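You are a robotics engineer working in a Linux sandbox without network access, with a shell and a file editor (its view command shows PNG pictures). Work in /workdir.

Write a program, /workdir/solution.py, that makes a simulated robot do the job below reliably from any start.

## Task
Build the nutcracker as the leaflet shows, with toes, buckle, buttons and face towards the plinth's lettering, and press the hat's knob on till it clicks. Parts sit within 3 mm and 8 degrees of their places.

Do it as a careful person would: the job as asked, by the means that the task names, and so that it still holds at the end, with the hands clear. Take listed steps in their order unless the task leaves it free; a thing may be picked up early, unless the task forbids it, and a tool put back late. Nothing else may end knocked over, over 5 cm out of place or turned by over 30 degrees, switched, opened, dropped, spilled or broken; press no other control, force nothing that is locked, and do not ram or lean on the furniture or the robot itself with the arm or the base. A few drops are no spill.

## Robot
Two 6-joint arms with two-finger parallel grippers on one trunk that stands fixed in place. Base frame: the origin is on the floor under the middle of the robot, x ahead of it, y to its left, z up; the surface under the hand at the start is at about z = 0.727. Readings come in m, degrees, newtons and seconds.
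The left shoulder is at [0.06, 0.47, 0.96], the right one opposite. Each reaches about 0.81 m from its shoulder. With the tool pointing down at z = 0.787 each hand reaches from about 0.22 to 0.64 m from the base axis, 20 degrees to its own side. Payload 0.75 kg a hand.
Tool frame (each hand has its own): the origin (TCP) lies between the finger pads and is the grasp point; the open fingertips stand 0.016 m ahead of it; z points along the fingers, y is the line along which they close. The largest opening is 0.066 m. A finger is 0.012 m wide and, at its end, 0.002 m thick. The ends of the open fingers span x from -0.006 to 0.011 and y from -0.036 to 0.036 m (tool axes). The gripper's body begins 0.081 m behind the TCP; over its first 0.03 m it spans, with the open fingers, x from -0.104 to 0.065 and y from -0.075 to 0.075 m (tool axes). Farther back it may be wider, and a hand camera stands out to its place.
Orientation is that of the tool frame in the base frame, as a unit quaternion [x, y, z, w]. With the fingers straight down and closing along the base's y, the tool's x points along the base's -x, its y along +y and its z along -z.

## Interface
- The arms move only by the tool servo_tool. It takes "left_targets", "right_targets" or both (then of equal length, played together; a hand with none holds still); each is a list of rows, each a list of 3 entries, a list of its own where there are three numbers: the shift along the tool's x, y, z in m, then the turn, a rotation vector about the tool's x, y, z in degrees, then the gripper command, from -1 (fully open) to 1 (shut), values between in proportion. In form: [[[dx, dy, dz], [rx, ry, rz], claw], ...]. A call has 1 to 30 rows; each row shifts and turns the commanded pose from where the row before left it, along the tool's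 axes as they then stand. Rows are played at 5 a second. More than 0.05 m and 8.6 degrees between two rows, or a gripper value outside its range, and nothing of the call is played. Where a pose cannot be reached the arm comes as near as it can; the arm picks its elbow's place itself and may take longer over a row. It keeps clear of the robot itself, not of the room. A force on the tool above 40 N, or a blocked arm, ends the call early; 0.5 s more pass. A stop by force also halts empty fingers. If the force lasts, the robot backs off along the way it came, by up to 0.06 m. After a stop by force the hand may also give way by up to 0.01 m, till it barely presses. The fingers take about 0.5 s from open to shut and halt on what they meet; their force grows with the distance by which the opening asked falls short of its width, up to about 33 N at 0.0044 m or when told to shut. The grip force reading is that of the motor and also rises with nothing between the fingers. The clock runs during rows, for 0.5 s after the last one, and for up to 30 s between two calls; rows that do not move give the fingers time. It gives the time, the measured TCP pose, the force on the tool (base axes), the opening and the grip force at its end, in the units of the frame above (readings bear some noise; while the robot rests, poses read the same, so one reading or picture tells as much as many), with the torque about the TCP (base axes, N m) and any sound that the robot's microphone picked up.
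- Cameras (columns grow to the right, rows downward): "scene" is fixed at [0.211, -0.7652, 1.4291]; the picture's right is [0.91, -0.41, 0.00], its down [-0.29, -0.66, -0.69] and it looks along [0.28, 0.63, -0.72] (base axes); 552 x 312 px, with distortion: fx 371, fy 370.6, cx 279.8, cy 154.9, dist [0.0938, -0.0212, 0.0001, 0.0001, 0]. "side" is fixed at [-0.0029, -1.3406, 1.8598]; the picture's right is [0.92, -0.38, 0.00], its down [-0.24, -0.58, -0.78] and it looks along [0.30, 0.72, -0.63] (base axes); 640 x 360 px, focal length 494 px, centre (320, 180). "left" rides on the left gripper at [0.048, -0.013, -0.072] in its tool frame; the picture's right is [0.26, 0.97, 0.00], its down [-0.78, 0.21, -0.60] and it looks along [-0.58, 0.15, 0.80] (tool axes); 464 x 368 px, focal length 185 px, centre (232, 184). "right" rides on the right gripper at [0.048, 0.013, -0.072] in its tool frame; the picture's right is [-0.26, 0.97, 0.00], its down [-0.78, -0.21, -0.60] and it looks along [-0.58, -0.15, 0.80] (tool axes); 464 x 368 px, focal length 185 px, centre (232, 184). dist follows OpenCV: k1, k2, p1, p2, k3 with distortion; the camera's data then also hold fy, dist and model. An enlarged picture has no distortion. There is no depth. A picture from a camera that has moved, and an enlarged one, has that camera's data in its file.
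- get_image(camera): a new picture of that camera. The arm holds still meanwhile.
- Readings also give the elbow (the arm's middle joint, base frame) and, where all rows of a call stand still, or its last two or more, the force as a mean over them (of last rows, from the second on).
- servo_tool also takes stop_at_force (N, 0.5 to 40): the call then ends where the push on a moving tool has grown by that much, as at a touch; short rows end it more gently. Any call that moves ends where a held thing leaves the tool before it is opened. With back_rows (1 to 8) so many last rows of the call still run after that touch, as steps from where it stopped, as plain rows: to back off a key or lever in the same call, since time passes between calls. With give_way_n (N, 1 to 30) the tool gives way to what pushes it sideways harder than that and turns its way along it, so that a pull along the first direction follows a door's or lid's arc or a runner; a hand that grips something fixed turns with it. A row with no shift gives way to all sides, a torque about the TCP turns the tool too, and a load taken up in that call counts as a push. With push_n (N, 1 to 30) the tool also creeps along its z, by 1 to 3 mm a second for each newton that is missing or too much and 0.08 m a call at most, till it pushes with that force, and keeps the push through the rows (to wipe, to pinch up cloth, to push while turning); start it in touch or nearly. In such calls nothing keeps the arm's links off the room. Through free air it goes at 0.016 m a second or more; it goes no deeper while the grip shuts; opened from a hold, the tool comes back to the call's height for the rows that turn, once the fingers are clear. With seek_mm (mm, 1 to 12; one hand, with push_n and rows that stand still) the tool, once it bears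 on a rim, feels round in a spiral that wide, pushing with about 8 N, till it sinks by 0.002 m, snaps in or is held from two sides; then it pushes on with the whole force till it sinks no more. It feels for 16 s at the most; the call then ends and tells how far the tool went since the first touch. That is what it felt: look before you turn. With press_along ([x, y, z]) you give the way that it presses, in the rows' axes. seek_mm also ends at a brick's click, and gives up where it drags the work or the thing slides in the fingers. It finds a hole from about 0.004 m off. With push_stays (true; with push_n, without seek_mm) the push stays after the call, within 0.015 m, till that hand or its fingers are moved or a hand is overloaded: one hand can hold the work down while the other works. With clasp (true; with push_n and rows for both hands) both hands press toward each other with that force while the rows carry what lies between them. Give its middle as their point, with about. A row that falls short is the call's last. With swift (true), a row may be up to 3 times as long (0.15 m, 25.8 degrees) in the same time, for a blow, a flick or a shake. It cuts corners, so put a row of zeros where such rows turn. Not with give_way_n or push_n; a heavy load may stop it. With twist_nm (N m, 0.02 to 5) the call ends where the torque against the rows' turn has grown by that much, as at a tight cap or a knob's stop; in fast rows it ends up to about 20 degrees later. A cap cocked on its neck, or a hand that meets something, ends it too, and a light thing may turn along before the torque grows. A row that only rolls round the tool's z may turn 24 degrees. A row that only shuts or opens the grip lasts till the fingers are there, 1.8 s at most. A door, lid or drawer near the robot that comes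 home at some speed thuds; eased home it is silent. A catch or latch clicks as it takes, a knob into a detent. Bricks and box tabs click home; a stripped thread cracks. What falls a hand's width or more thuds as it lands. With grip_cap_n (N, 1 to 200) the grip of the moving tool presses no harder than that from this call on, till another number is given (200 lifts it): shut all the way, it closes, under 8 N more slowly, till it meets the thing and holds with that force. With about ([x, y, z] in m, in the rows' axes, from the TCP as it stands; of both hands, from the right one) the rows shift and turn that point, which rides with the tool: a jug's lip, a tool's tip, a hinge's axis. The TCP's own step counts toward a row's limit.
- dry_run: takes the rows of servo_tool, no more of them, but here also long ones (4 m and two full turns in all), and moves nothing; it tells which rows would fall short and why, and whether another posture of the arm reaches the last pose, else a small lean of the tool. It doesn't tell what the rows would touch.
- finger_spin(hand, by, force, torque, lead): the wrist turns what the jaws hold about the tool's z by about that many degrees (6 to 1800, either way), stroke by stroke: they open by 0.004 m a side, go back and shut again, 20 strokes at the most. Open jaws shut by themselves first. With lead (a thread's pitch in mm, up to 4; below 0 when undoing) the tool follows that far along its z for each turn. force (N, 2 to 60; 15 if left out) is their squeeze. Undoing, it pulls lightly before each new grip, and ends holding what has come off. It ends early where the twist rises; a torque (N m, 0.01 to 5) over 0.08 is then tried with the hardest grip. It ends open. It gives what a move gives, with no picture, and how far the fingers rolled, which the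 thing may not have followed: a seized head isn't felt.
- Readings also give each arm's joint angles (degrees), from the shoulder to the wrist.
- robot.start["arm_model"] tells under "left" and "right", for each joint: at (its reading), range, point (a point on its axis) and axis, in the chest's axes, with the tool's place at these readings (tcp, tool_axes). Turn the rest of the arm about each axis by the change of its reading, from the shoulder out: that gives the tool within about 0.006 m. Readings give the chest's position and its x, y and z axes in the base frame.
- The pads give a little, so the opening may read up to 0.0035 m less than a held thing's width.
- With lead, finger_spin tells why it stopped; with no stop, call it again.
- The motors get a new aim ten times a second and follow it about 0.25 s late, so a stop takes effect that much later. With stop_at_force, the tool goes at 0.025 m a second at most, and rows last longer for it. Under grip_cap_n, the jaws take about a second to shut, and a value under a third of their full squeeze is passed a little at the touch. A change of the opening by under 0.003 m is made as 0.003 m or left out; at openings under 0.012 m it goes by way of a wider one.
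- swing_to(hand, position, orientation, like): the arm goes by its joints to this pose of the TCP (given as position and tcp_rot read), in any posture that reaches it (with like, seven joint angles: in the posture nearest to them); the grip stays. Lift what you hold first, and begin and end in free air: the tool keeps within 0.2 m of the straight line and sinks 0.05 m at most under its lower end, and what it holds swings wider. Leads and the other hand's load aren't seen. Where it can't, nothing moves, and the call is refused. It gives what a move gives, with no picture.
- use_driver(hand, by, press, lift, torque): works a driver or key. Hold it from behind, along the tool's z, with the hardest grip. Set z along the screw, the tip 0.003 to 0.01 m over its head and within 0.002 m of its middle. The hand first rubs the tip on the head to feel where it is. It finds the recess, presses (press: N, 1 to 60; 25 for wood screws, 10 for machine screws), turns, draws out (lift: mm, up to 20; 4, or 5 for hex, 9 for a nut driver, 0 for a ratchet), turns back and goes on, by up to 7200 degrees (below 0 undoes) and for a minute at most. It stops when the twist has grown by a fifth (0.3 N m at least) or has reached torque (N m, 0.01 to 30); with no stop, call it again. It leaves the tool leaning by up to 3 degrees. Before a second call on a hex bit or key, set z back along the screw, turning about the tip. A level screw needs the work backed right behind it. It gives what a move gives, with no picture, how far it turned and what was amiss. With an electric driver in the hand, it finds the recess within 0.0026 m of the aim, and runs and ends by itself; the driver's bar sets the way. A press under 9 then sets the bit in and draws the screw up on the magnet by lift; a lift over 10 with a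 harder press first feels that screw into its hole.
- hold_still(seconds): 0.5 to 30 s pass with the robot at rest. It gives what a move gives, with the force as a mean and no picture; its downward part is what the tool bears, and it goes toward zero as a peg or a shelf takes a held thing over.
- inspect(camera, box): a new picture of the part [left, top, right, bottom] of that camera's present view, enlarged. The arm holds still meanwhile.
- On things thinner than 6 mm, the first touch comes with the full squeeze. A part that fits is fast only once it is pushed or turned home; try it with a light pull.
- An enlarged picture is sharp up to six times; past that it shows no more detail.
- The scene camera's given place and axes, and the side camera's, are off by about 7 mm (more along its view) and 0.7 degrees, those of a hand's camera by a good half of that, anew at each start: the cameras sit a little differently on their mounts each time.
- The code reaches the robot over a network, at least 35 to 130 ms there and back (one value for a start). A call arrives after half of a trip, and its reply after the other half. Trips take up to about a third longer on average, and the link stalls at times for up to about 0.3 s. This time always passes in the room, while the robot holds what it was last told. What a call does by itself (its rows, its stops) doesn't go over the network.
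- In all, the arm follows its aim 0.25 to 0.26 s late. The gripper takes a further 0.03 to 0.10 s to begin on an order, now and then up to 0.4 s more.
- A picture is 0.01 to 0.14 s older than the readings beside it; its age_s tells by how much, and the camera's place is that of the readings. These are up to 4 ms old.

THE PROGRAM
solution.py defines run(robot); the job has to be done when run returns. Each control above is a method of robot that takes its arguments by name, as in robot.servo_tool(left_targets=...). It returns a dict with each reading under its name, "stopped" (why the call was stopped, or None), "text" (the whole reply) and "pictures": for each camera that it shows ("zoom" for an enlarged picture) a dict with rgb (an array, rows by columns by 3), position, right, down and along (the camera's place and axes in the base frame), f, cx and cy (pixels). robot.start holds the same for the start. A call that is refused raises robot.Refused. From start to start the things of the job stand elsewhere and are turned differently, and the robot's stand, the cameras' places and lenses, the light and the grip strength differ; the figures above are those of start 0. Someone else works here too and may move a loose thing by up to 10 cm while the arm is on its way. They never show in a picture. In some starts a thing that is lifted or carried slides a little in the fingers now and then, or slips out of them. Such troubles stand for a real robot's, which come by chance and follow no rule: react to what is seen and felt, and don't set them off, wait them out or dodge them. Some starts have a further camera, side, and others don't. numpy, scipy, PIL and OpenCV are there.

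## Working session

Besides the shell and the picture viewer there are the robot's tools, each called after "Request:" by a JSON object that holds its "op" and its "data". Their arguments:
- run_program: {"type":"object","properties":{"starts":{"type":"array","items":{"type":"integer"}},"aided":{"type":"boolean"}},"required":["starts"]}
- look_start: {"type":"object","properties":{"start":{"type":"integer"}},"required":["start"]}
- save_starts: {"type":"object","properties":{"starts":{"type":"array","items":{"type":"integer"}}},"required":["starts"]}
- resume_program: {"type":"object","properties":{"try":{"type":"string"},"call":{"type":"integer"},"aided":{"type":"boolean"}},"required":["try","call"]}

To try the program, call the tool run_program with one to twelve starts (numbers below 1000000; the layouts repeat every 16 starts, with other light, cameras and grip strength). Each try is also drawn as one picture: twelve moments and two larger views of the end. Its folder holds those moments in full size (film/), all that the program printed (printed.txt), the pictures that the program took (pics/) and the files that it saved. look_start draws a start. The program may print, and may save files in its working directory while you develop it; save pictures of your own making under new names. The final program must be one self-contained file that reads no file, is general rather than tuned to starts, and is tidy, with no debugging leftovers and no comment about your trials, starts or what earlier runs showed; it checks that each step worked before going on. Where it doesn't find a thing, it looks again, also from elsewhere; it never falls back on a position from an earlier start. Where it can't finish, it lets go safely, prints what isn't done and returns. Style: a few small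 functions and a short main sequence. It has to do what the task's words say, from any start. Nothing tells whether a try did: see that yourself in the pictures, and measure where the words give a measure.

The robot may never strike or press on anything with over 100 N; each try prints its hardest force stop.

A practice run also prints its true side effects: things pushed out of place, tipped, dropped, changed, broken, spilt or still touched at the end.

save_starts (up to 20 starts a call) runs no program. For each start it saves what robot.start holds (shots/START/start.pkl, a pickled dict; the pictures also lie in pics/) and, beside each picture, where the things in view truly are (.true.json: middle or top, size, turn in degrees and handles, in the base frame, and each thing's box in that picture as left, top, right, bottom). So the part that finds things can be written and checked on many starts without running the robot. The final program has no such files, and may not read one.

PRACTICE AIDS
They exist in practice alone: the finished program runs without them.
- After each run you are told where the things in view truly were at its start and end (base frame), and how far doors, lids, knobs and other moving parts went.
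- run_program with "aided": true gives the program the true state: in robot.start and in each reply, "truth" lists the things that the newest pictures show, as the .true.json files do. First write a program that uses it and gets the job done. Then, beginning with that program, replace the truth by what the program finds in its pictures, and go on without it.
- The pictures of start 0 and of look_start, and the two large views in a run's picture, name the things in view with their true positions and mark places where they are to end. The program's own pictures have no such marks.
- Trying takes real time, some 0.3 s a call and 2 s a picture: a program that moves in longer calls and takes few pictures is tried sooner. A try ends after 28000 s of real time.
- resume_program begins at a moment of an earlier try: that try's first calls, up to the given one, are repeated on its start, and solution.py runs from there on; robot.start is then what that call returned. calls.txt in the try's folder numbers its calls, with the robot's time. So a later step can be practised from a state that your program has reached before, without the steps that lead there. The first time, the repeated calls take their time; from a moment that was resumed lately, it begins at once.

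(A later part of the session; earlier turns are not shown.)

View /workdir/tmp/o.jpg

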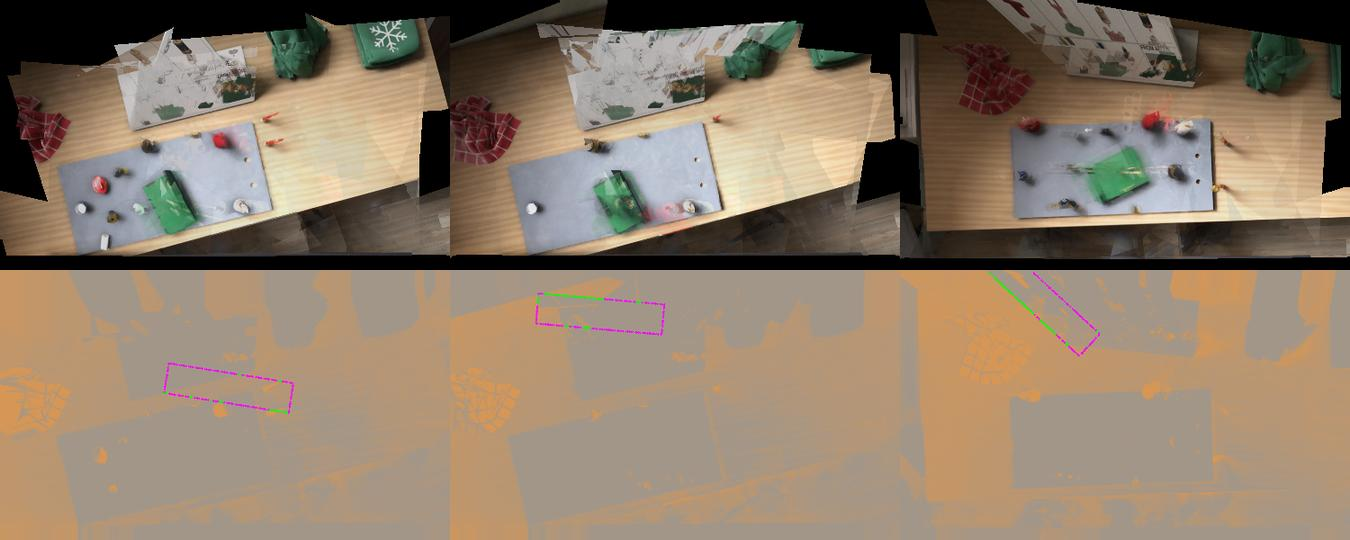

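```bash
cd /workdir && ls && wc -l src/*
```

```text
P.pkl
P_old.pkl
__pycache__
build.py
dev.py
devrun.py
exp1.py
exp2.py
exp3.py
final.py
gather.py
kin.py
pics
pm.py
py
redo.py
resume.txt
runs
shots
simworld.py
solution.py
src
start0
tmp
truth.pkl
  177 src/a_geometry.py
   81 src/b_parts.py
  248 src/c_vision.py
  269 src/d_arm.py
  121 src/e_planning.py
  125 src/f_bench.py
   99 src/g_calibration.py
  272 src/h_finding.py
  198 src/i_handling.py
   76 src/j_main.py
 1666 total
```

```bash
cd /workdir && cat src/a_*.py src/b_*.py
```

```text
"""Builds the nutcracker kit on its plinth, in the leaflet's order, and presses the hat's knob on till it clicks.

Things are found and measured by fitting the edges of their models to pictures from the two hand cameras.
The arms are first calibrated on the plinth. Then, for each step, one arm takes the part (setting it down and gripping
it anew if no single grasp serves), the other arm's camera watches it onto its seat, and both check how it sits.
"""
import collections
import contextlib
import copy
import functools
import itertools

import cv2
import numpy as np
from scipy import ndimage
from scipy.optimize import least_squares
from scipy.sparse.csgraph import dijkstra
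from scipy.spatial import ConvexHull
from scipy.spatial.transform import Rotation

MM, DEG = 0.001, np.pi / 180
X, Y, Z = np.eye(3)
norm, inv = np.linalg.norm, np.linalg.inv


# ---------------------------------------------------------------- poses

def pose(turn=(0, 0, 0), at=(0, 0, 0)):
    """A 4x4 pose from a rotation (vector or matrix) and a position."""
    T, turn = np.eye(4), np.asarray(turn, float)
    T[:3, :3] = turn if turn.ndim == 2 else cv2.Rodrigues(turn)[0]
    T[:3, 3] = at
    return T


def spin(axis, angles):
    """The poses that turn about an axis by each of the angles."""
    K, angles = np.pad(np.cross(np.eye(3), axis), (0, 1)), np.asarray(angles, float)[..., None, None]
    return np.eye(4) + np.sin(angles) * K + (1 - np.cos(angles)) * (K @ K)


def apply(T, points):
    return np.asarray(points) @ T[:3, :3].T + T[:3, 3]


def unit(v):
    return v / (norm(v, axis=-1, keepdims=True) + 1e-12)


def moved(T, step):
    """T shifted by step[:3] and turned about its own origin by step[3:]."""
    return pose(pose(step[3:])[:3, :3] @ T[:3, :3], T[:3, 3] + step[:3])


def raised(T, height):
    return pose(at=height * Z) @ T


def offset(A, B):
    """The step that moves pose A to pose B."""
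    turn = Rotation.from_matrix(B[..., :3, :3] @ np.swapaxes(A[..., :3, :3], -1, -2))
    return np.concatenate([B[..., :3, 3] - A[..., :3, 3], turn.as_rotvec()], -1)


def spread(*sigmas):
    """The weight matrix of a pose that is known to so many mm (3 values) and degrees (3 values)."""
    return np.diag((np.repeat(sigmas, 6 // len(sigmas)) * np.repeat([MM, DEG], 3)) ** -2.0)


# ---------------------------------------------------------------- shapes

PAINTS = dict(none=(150, 130, 110), table=(175, 140, 100), grey=(130, 131, 135), green=(50, 115, 65),
              black=(42, 42, 42), gold=(175, 135, 50), white=(225, 222, 218), chalk=(225, 222, 218),
              red=(165, 42, 42), wood=(215, 175, 125), pale=(230, 190, 145), blue=(55, 85, 155),
              skin=(205, 155, 125), hole=(70, 55, 40))
PAINT = {name: i for i, name in enumerate(PAINTS)}


def lathe(*profile, at=(0, 0), oval=1.0, arc=(0, 360)):
    """Corner points of a round solid from (radius, height) pairs; arc is in degrees from the front (-y)."""
    count = int(np.ceil((arc[1] - arc[0]) / (9 if max(profile)[0] > 9 else 18)))
    angles = np.linspace(*arc, count + 1) * DEG
    return [(at[0] + r * np.sin(a), at[1] - oval * r * np.cos(a), z) for r, z in profile for a in angles]


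def block(xs, ys, zs):
    return list(itertools.product(xs, ys, zs))


class Shape:
    """A union of convex, painted solids (given in mm), with points along their edges."""

    def __init__(self, spacing, *solids):
        self.solids, self.corners, edges = [], [], []
        for paint, points in solids:
            hull = ConvexHull(np.array(points) * MM)
            box = np.r_[np.c_[np.eye(3), -hull.max_bound], np.c_[-np.eye(3), hull.min_bound]]
            self.solids.append((PAINT[paint], np.unique(np.r_[hull.equations, box].round(7), axis=0)))
            self.corners.append(hull.points)
            edges += self.edge_points(hull, spacing * MM)
        self.points, self.tangents, self.left, self.right = np.reshape(edges, (-1, 4, 3)).transpose(1, 0, 2)
        self.sharp = (self.left * self.right).sum(1) < np.cos(25 * DEG)
        self.corners = np.vstack(self.corners)
        self.half = np.ptp(self.corners, axis=0) / 2
        self.middle = self.corners.min(0) + self.half
        self.radius = norm(self.corners - self.middle, axis=1).max()
        self.end_for_end = pose(X * np.pi, 2 * self.middle[2] * Z)
        spaced = np.unique(self.points // (12 * MM), axis=0, return_index=True)[1]
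        self.balls = np.c_[self.points[spaced], np.full(len(spaced), 2 * MM)]

    @staticmethod
    def edge_points(hull, spacing):
        for face, (corners, neighbours) in enumerate(zip(hull.simplices, hull.neighbors)):
            for k, other in enumerate(neighbours):
                left, right = hull.equations[[face, other], :3]
                if other > face and left @ right < 0.99999:
                    a, b = hull.points[np.delete(corners, k)]
                    count = int(norm(b - a) / spacing + 0.8)
                    for i in range(count):
                        yield a + (b - a) * (i + 0.5) / count, unit(b - a), left, right


class Body:
    """A shape at a pose; a camera is a body without a shape."""

    def __init__(self, shape, T, name=''):
        self.shape, self.pose, self.name = shape, T, name
        self.rivals = []  # other poses that explained the last views nearly as well

    @property
    def middle(self):
        return apply(self.pose, self.shape.middle)

    @property
    def corners(self):
        return apply(self.pose, self.shape.corners)


def cast(bodies, origin, rays):
    """For each ray: 1 / depth, paint and index of the body that it meets first."""
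    near, paint, which = np.zeros(len(rays)), np.zeros(len(rays), int), np.full(len(rays), -1)
    directions = unit(rays)
    for index, body in enumerate(bodies):
        to = body.middle - origin
        reach = to @ to - body.shape.radius ** 2
        chosen = np.flatnonzero(directions @ to > (np.sqrt(reach) if reach > 0 else -np.inf))
        if not len(chosen):
            continue
        start = np.r_[(origin - body.pose[:3, 3]) @ body.pose[:3, :3], 1]
        local = (rays[chosen] @ body.pose[:3, :3]).T.astype(np.float32)
        for colour, planes in body.shape.solids:
            height = planes @ start + 1e-12
            if height.max() > 0:
                scaled = (planes[:, :3] / -height[:, None]).astype(np.float32)
                enter, leave = (scaled[height > 0] @ local).min(0), (scaled[height < 0] @ local).max(0)
                hit = (enter > leave) & (enter > near[chosen])
                near[chosen[hit]], paint[chosen[hit]], which[chosen[hit]] = enter[hit], colour, index
    return near, paint, which


def clearance(balls, bodies, enough=30 * MM):
    """How far each set of balls (..., ball, [x, y, z, radius]) stays from the bodies, up to enough."""
    flat = balls.reshape(-1, 4).astype(np.float32)
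    gaps = np.full(len(flat), enough)
    for body in bodies:
        to_local = inv(body.pose @ pose(at=body.shape.middle)).astype(np.float32)
        local = to_local[:3, :3] @ flat[:, :3].T + to_local[:3, 3:]
        near = np.flatnonzero((np.abs(local) - body.shape.half[:, None]).max(0) < flat[:, 3] + gaps)
        points = np.vstack([local[:, near] + body.shape.middle[:, None], np.ones(len(near))]).astype(np.float32)
        for _, planes in body.shape.solids if len(near) else []:
            gaps[near] = np.minimum(gaps[near], (planes.astype(np.float32) @ points).max(0) - flat[near, 3])
    return gaps.reshape(balls.shape[:-1]).min(-1)


def room(points, bodies):
    """How far points are from the bodies, up to 0.1 m."""
    return clearance(np.insert(points, 3, 0, -1)[..., None, :], bodies, 0.1)


# ---------------------------------------------------------------- the kit (mm; every front faces -y)

def disc(paint, radius, low, high, **more):
    return paint, lathe((radius, low), (radius, high), **more)


def peg(radius, low, high, at=(0, 0)):
    return 'wood', lathe((radius, low), (radius, high - 1.2), (radius - 1, high), at=at)


def stud(paint, angle, height, *profile):
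    """A round solid that sticks out level from the axis, at an angle from the front."""
    return paint, apply(pose(Z * angle * DEG, height * Z) @ spin(X, np.pi / 2), lathe(*profile))


def wrapped(angles, heights):
    """Points on the side of the head."""
    return np.stack([21.3 * np.sin(angles * DEG), -21.3 * np.cos(angles * DEG), heights], -1)


def decal(paint, corners):
    """A patch of paint on the head, from its corners (angle, height)."""
    rim = np.linspace(corners, np.roll(corners, 1, 0), 4, endpoint=False).reshape(-1, 2)
    return paint, wrapped(*rim.T)


def slab(paint, xs, ys, zs, spacing=1000):
    return Shape(spacing, (paint, block(xs, ys, zs)))


SIDES = (-1, 1)
BOARD = slab('grey', (-330, 330), (-150, 150), (-12, 0), 5)
LEAFLET = Shape(1000, ('white', block((-215, 215), (-5, 40), (0, 22))),
                ('white', block((-210, 210), (15, 195), (0,)) + block((-210, 210), (150, 195), (268,))))
PLINTH = Shape(2, ('green', block((-85, 85), (-59.9, 59.9), (0, 29.7))), disc('wood', 17.1, 20, 29.72, at=(55, -25)),
               *[peg(3, 29.7, 125, (14 * s, 10)) for s in SIDES])
TOE = (5.5, 0.3), (6.5, 0.5), (7.3, 1.05), (7.8, 1.85), (8, 2.8), (8, 8.5), (7.77, 9.7), (7.07, 10.75), (6, 11.45), (4.8, 11.7)
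FACE = [(paint, np.array(corners) * (side, 1)) for paint, *corners in (
    ('black', (0, 17.3), (29, 16.1), (25, 19.5), (0, 20.6)), ('black', (29, 16.1), (42, 21.8), (25, 19.5)),
    ('black', (9, 35.3), (23, 36.8), (23, 38), (9, 36.4)), ('black', (38, 35.3), (23, 36.8), (23, 38), (38, 36.4)),
    ('red', (0, 9.2), (25, 9.2), (25, 15.6), (0, 15.6)), ('white', (0, 10.3), (22, 10.3), (22, 14.6), (0, 14.6)),
    ('blue', (18, 29), (29, 29), (29, 32), (18, 32))) for side in SIDES]
SHAPES = dict(
    boot=Shape(1, disc('black', 12, 0.3, 37), disc('gold', 12.5, 36, 41.8), disc('hole', 3.25, 0.28, 41.82),
               ('black', [point for at in itertools.product((-0.9, 0.9), (0, -19)) for point in lathe(*TOE, at=at)])),
    leg=Shape(1, ('white', lathe((10.8, 0), (11.6, 0.9), (11.6, 39), (10.8, 39.9))), disc('hole', 3.1, -0.02, 39.92),
              disc('chalk', 10.8, -0.01, 1)),
    skirt=Shape(1, ('red', lathe((29, 0), (29, 23.5), (26, 24), oval=0.72)), disc('black', 29.25, 14.7, 23.5, oval=0.72),
                ('gold', block((-6, 6), (-22.4, -15), (14.3, 23.2))), ('wood', block((-9.9, 9.9), (-5.9, 5.9), (24.1, 34.5)))),
    chest=Shape(1, disc('red', 25.8, 0, 47, oval=0.77), peg(5, 54.7, 67),
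                ('red', block((-52, 52), (-6.4, 6.4), (47, 54.7)) + block((-45.6, 45.6), (-12.8, 12.8), (47, 54.7))),
                *[disc('gold', 26.5, z - 0.8, z + 0.8, oval=0.77, arc=(-28, 28)) for z in (10, 23, 36)],
                *[disc('wood', 8.7, 48, 54.72, at=(39 * s, 0)) for s in SIDES],
                *[disc('none', 7.7, 46.98, 54.74, at=(39 * s, 0)) for s in SIDES]),
    arm=Shape(1, disc('white', 7.4, 0, 11.7), disc('gold', 7.4, 11.7, 16.6), disc('red', 7.4, 16.6, 62),
              ('gold', lathe((11, 62), (11, 74), (7, 78)))),
    head=Shape(1, disc('white', 21.15, 1, 41), ('pale', lathe((20, 0), (21.1, 1), (21.1, 41), (20.1, 42))), peg(5, 42, 52),
               disc('hole', 6, -0.04, 5), disc('skin', 21.22, 8.9, 40.8, arc=(-61, 61)), disc('red', 21.29, 9.2, 15.6, arc=(-25, 25)),
               stud('skin', 0, 23.6, (3, 20), (1.8, 26.8)), *[stud('blue', 23.4 * s, 30.4, (2.15, 20), (2.15, 21.3)) for s in SIDES],
               *[decal(*patch) for patch in FACE[:4]], disc('white', 21.36, 10.3, 14.6, arc=(-22, 22))),
    hat=Shape(1, ('black', lathe((21, 0), (22, 1), (22, 38.9), (20.1, 41))), disc('black', 24, 0.9, 3.85),
              disc('gold', 22.05, 6.8, 12), disc('pale', 20.1, 30, 41.02), peg(3, 41, 49)),
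    knob=Shape(0.8, ('gold', lathe((7, 0), (7.9, 1), (7.9, 13.5), (6.5, 17), (2, 23))), disc('hole', 3.4, -0.02, 5)),
    drum=Shape(1, ('gold', lathe((15.2, 0), (15.9, 3.7))), disc('blue', 15.9, 3.7, 30.7), disc('gold', 16, 30.7, 34.9),
               disc('white', 16, 34.9, 35)))

# Where each kind can be gripped, the best place first: the height on its axis, and its half widths there along x and y.
WAISTS = dict(boot=[(32, 12, 12)], leg=[(28, 11.6, 11.6)], skirt=[(18, 29, 21.5), (32.5, 11.5, 11.5)],
              chest=[(34, 25.8, 20), (63, 5, 5)], arm=[(71, 11, 11)], head=[(28, 21, 21), (49, 5, 5)],
              hat=[(26, 22, 22)], knob=[(10, 8, 8)], drum=[(26, 16, 16)])
KEYED = ('boot', 'skirt', 'chest', 'head')

# The leaflet's steps: the part, what it goes on, its seat there, and how far it slides down to that seat.
STEPS = [('boot', 'plinth', (-14, 10, 30), 95), ('boot', 'plinth', (14, 10, 30), 95),
         ('leg', 'plinth', (-14, 10, 72), 53), ('leg', 'plinth', (14, 10, 72), 53),
         ('skirt', 'plinth', (0, 10, 112), 13), ('chest', 'skirt', (0, 0, 24.3), 10.7),
         ('arm', 'chest', (-39, 0, -7), 62), ('arm', 'chest', (39, 0, -7), 62),
         ('head', 'chest', (0, 0, 55), 12), ('hat', 'head', (0, 0, 42), 10), ('knob', 'hat', (0, 0, 41), 8),
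         ('drum', 'plinth', (55, -25, 22), 8)]
```

```bash
cd /workdir && cat src/c_*.py
```

```text
# ---------------------------------------------------------------- measuring poses in pictures

BY_JOINTS = spread(0.3, 0.06)  # how well a calibrated arm tells where its camera is
TONES = np.array([[0.3, 0.5, 0.2], [1.0, -1.0, 0.0], [0.4, 0.4, -0.8]], np.float32)


def tones(rgb):
    """Lightness, redness and yellowness on a log scale, on which shade changes little but the first."""
    return np.log(np.asarray(rgb, np.float32) + 40) @ TONES.T


PAINT_TONES = tones(list(PAINTS.values()))
TRUST = np.array([dict(none=0, pale=0.4, wood=0.6, gold=0.6, green=0.6).get(paint, 0.9) for paint in PAINTS])  # glare bleaches some


def sample(image, pixels):
    pixels = np.clip(pixels, -9, 9999).astype(np.float32)
    return cv2.remap(image, pixels, None, cv2.INTER_LINEAR, None, cv2.BORDER_REPLICATE).astype(np.float32)


def join(first, second, axis):
    """Two pictures as one, the brighter dimmed to match the other along their seam."""
    gain = np.median((first.take(-1, axis) + 1.0) / (second.take(0, axis) + 1.0))
    return np.uint8(np.concatenate([first / max(gain, 1), second * min(gain, 1.0)], axis))


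def camera_pose(picture):
    axes = np.c_[picture['right'], picture['down'], picture['along']]
    return pose(Rotation.from_matrix(axes).as_matrix(), picture['position'])


class View:
    """A picture, with the camera (eye) that took it."""

    def __init__(self, picture, eye):
        self.rgb, self.eye, self.f = picture['rgb'], eye, picture['f']
        self.centre = np.array([picture['cx'], picture['cy']]) - 0.5
        self.size = np.array(self.rgb.shape[1::-1])
        self.smooth = cv2.GaussianBlur(np.asarray(self.rgb, np.uint8), (0, 0), 0.7)

    def through(self, eye):
        """This view with another eye."""
        view = copy.copy(self)
        view.eye = eye
        return view

    def around(self, point, radius):
        """The piece of this view within a radius of a point."""
        pixel, depth = self.project(point)
        low, high = (np.clip(pixel + side * radius * self.f / depth, 0, self.size).astype(int) for side in SIDES)
        cx, cy = self.centre + 0.5 - low
        return View(dict(rgb=self.rgb[low[1]:high[1], low[0]:high[0]], f=self.f, cx=cx, cy=cy), self.eye)

    @functools.lru_cache(8)
    def blurred(self, pixels):
        return tones(cv2.GaussianBlur(self.smooth, (0, 0), pixels / 2))

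    def project(self, points):
        local = (points - self.eye.pose[:3, 3]) @ self.eye.pose[:3, :3]
        depth = np.maximum(local[..., 2:], 1e-4)
        return self.f * local[..., :2] / depth + self.centre, depth[..., 0]

    def rays(self, pixels):
        return np.c_[(pixels - self.centre) / self.f, np.ones(len(pixels))] @ self.eye.pose[:3, :3].T

    def cast(self, bodies, pixels):
        return cast(bodies + getattr(self.eye, 'blockers', []), self.eye.pose[:3, 3], self.rays(pixels))

    def shows(self, points, margin=4):
        pixels = self.project(points)[0]
        return ((pixels > margin) & (pixels < self.size - margin)).all(-1)


class Outline:
    """The edges of a body that a view should show, and the steps in colour found across each of them."""

    def __init__(self, view, body, scene, spacing=0.0):
        self.view, self.body, shape = view, body, body.shape
        sight = apply(inv(body.pose), view.eye.pose[:3, 3]) - shape.points
        left, right = (shape.left * sight).sum(1) > 0, (shape.right * sight).sum(1) > 0
        pixels, depth = view.project(apply(body.pose, shape.points))
        inside = ((pixels > 3) & (pixels < view.size - 4)).all(1)
        index = np.flatnonzero(inside & ((left != right) | (shape.sharp & left)))
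        self.scale = view.f / depth[index].mean() if len(index) else 0
        index = index[np.unique((pixels[index] // max(2, spacing * self.scale)) @ [1, 1000], return_index=True)[1]]
        pixels, depth = pixels[index], depth[index]
        along = unit(view.project(apply(body.pose, shape.points[index] + 1e-4 * shape.tangents[index]))[0] - pixels)
        across = along[:, ::-1] * [1, -1]
        sides = view.cast(scene, np.vstack([pixels - 0.4 * across, pixels + 0.4 * across]))
        near, paint, _ = (side.reshape(2, -1) for side in sides)
        seen = near.min(0) * (depth * (1 - 1 / view.f) - 0.1 * MM) < 1
        self.index, self.along, self.across, self.paint = index[seen], along[seen], across[seen], paint[:, seen]
        self.points = shape.points[self.index]
        self.plainness = np.clip(norm(PAINT_TONES[self.paint[1]] - PAINT_TONES[self.paint[0]], axis=1) / 0.3, 0.15, 1)

    def search(self, reach):
        """Rate every place within reach (pixels) across each edge point as the place of that edge."""
        self.start = self.view.project(apply(self.body.pose, self.points))[0]
        steps = np.arange(-reach - 2, reach + 3)
        line = self.start[:, None] + steps[:, None] * self.across[:, None]
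        colours = sum(sample(self.view.smooth, line + k * self.along[:, None]) for k in (-1.2, 0, 1.2)) / 3
        strength = norm(colours[:, 2:] - colours[:, :-2], axis=2)
        before, here, after = strength[:, :-2], strength[:, 1:-1], strength[:, 2:]
        self.places = steps[2:-2] + np.clip(0.5 * (after - before) / (np.abs(2 * here - before - after) + 1e-6), -1, 1)
        tone = tones(colours)
        self.merit = ((here >= before) & (here > after)) * self.rate(tone[:, 4:] - tone[:, :-4])

    def rate(self, change):
        """How well steps in tone across the edge points suit the paints on their two sides, from 0 to 1."""
        wanted = PAINT_TONES[self.paint[1]] - PAINT_TONES[self.paint[0]]
        wanted[:, 0] *= np.where((np.abs(wanted[:, 0]) > 0.6) | (self.paint == PAINT['black']).any(0), 0.6, 0.1)
        agreement = (change @ wanted[..., None])[..., 0] / (norm(wanted, axis=1)[:, None] ** 2 + 0.01)
        trust = np.minimum(norm(wanted, axis=1) / 0.2, TRUST[self.paint].min(0))[:, None]
        contrast = change ** 2 @ np.ones(3, np.float32)
        return contrast / (contrast + 0.08 ** 2) * (1 - trust + trust * np.clip(3 * agreement, 0, 1))

    def score(self, world, blur):
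        """How well the edges suit the picture, blurred by that length, at each of many placings (point, placing)."""
        step, pixels = max(1, round(blur * self.scale)), self.view.project(world)[0]
        sides = [sample(self.view.blurred(step), pixels + k * step * self.across[:, None]) for k in (-1, 1)]
        return self.rate(0.4 * (sides[1] - sides[0])).sum(0)

    def match(self, width):
        """For each point at the present poses: how many pixels off its best edge lies, and how good that is."""
        pixels = self.view.project(apply(self.body.pose, self.points))[0]
        misses = self.places - ((pixels - self.start) * self.across).sum(1)[:, None]
        rating = self.merit * np.exp(-0.5 * (misses / width) ** 2)
        best = np.arange(len(pixels)), rating.argmax(1)
        return misses[best], rating[best]

    def slopes(self):
        """How the points move across their edges with a step of the body, and with one of the eye."""
        T, eye, world = self.body.pose, self.view.eye.pose, apply(self.body.pose, self.points)
        pixels, depth = self.view.project(world)
        shift = np.c_[self.view.f * self.across, -((pixels - self.view.centre) * self.across).sum(1)] / depth[:, None]
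        shift = shift @ eye[:3, :3].T
        turn = np.cross(world - T[:3, 3], shift)
        rounded = np.abs(turn @ T[:3, 2]) < 0.17 * norm(self.points[:, :2], axis=1) * norm(shift, axis=1)
        turn -= np.outer(turn @ T[:3, 2] * rounded, T[:3, 2])
        return np.c_[shift, turn], -np.c_[shift, np.cross(world - eye[:3, 3], shift)]

    def information(self):
        """The weight matrix that these edges promise for the body's pose."""
        slopes = self.slopes()[0]
        return (slopes.T * 5 * self.plainness) @ slopes


def solve(outlines, priors, widths):
    """Move the bodies and eyes in priors ({body: (pose, weight matrix)}) till the outlines fit; gives the covariance."""
    slot = {body: slice(6 * i, 6 * i + 6) for i, body in enumerate(priors)}
    for width in widths:
        H, g = np.zeros((6 * len(slot),) * 2), np.zeros(6 * len(slot))
        for body, (T, weight) in priors.items():
            H[slot[body], slot[body]], g[slot[body]] = weight, weight @ offset(body.pose, T)
        for outline in outlines:
            pixels = max(0.8, width * outline.scale)
            miss, weight = outline.match(pixels)
            J = np.zeros((len(miss), len(g)))
            for body, slopes in zip((outline.body, outline.view.eye), outline.slopes()):
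                if body in slot:
                    J[:, slot[body]] = slopes
            weighted = J.T * weight / pixels ** 2
            H, g = H + weighted @ J, g + weighted @ miss
        step = np.linalg.solve(H, g)
        for body in priors:
            body.pose = moved(body.pose, step[slot[body]])
    return inv(H)


def outlines_of(views, bodies, scene, reach):
    outlines = [Outline(view, body, scene) for view in views for body in bodies]
    outlines = [outline for outline in outlines if len(outline.points) > 3]
    for outline in outlines:
        outline.search(int(np.clip(2 * reach * outline.scale, 3, 60)))
    return outlines


def grid(reach, step, axes=(X, Y, Z)):
    """Shifts along the axes, one step apart, out to reach."""
    line = np.arange(-round(reach / step), round(reach / step) + 1) * step
    shifts = np.array(list(itertools.product(line, repeat=len(axes)))) @ np.array(axes)
    return shifts[norm(shifts, axis=1) < 1.05 * reach]


def sweep(views, bodies, scene, shifts, blur):
    """Of the given shifts of the bodies, the one that suits the views best, and its score."""
    total, count = np.zeros(len(shifts)), 10
    for outline in (Outline(view, body, scene, 2 * blur) for view in views for body in bodies):
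        if len(outline.points):
            total += outline.score(apply(outline.body.pose, outline.points)[:, None] + shifts, blur)
            count += len(outline.points)
    return shifts[(total - norm(shifts, axis=1)).argmax()], total.max() / count


def fit(views, bodies, scene, priors, reach):
    """Fit the bodies' edges to the views, from poses that are off by up to about reach."""
    while True:
        outlines = outlines_of(views, bodies, scene, reach)
        covariance = solve(outlines, priors, reach * np.geomspace(1, 0.25, 6))
        if reach < 0.6 * MM:
            return outlines, covariance
        reach /= 3


def support(outlines, body):
    """The share of a body's edges that the pictures bear out."""
    its = [outline for outline in outlines if outline.body is body]
    return sum(each.match(1.0)[1] @ each.plainness for each in its) / (sum(each.plainness.sum() for each in its) + 8)


def likeness(views, body, scene):
    """How well the colours within a body's outline suit its paints, from 0 to 1."""
    ratings = [0]
    for view in views:
        corners = np.clip(view.project(body.corners)[0], 0, view.size - 1)
        pixels = np.dstack(np.meshgrid(*np.linspace(corners.min(0), corners.max(0), 24).T)).reshape(-1, 2)
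        _, paint, which = view.cast(scene, pixels)
        wanted = PAINT_TONES[paint]
        leeway = [0.65, 0.09, 0.09] + np.outer(norm(wanted[:, 1:], axis=1), [0, 0.3, 0.3])
        colours = sample(view.smooth, pixels[None])[0]
        off, grey = tones(colours) - wanted, paint == PAINT['grey']
        if grey.sum() > 20:  # the board around the body shows the tint of the light
            off -= np.clip(np.median(off[grey], 0), -0.15, 0.15) * [0, 0.8, 0.8]
        alike, glare = np.exp(-0.5 * norm(off / leeway, axis=1) ** 2), colours[:, 0] > 230
        ratings += list(np.maximum(alike, 0.5 * glare)[which == scene.index(body)])
    return np.mean(ratings)


def search(views, body, scene, poses, shifts, blur, weight, eyes=()):
    """Fit a body, and the given eyes for the while, from the best of some poses swept over the shifts; rates the fit."""
    swept, fitted, eyes = [], [], {eye: (eye.pose, BY_JOINTS) for eye in eyes}
    for body.pose in poses:
        shift, score = sweep(views, [body], scene, shifts, blur)
        swept.append((score, pose(at=shift) @ body.pose))
    for _, body.pose in sorted(swept, key=lambda found: -found[0])[:4]:
        outlines, _ = fit(views, [body], scene, {body: (body.pose, weight), **eyes}, 2 * blur)
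        edges = sum(outline.plainness.sum() for outline in outlines)
        fitted.append((support(outlines, body) * likeness(views, body, scene) ** 0.5, edges, body.pose))
        for eye in eyes:
            eye.pose = eyes[eye][0]
    par = max(rating for rating, *_ in fitted) / 2
    merit, best, body.pose = max((((rating - par) * edges, rating, T) for rating, edges, T in fitted), key=lambda found: found[0])
    body.rivals = [T for rating, edges, T in fitted
                   if (rating - par) * edges > 0.88 * merit and norm(offset(body.pose, T)[3:]) > 12 * DEG]
    trace('search', body, fitted)  #DEV
    return best
```

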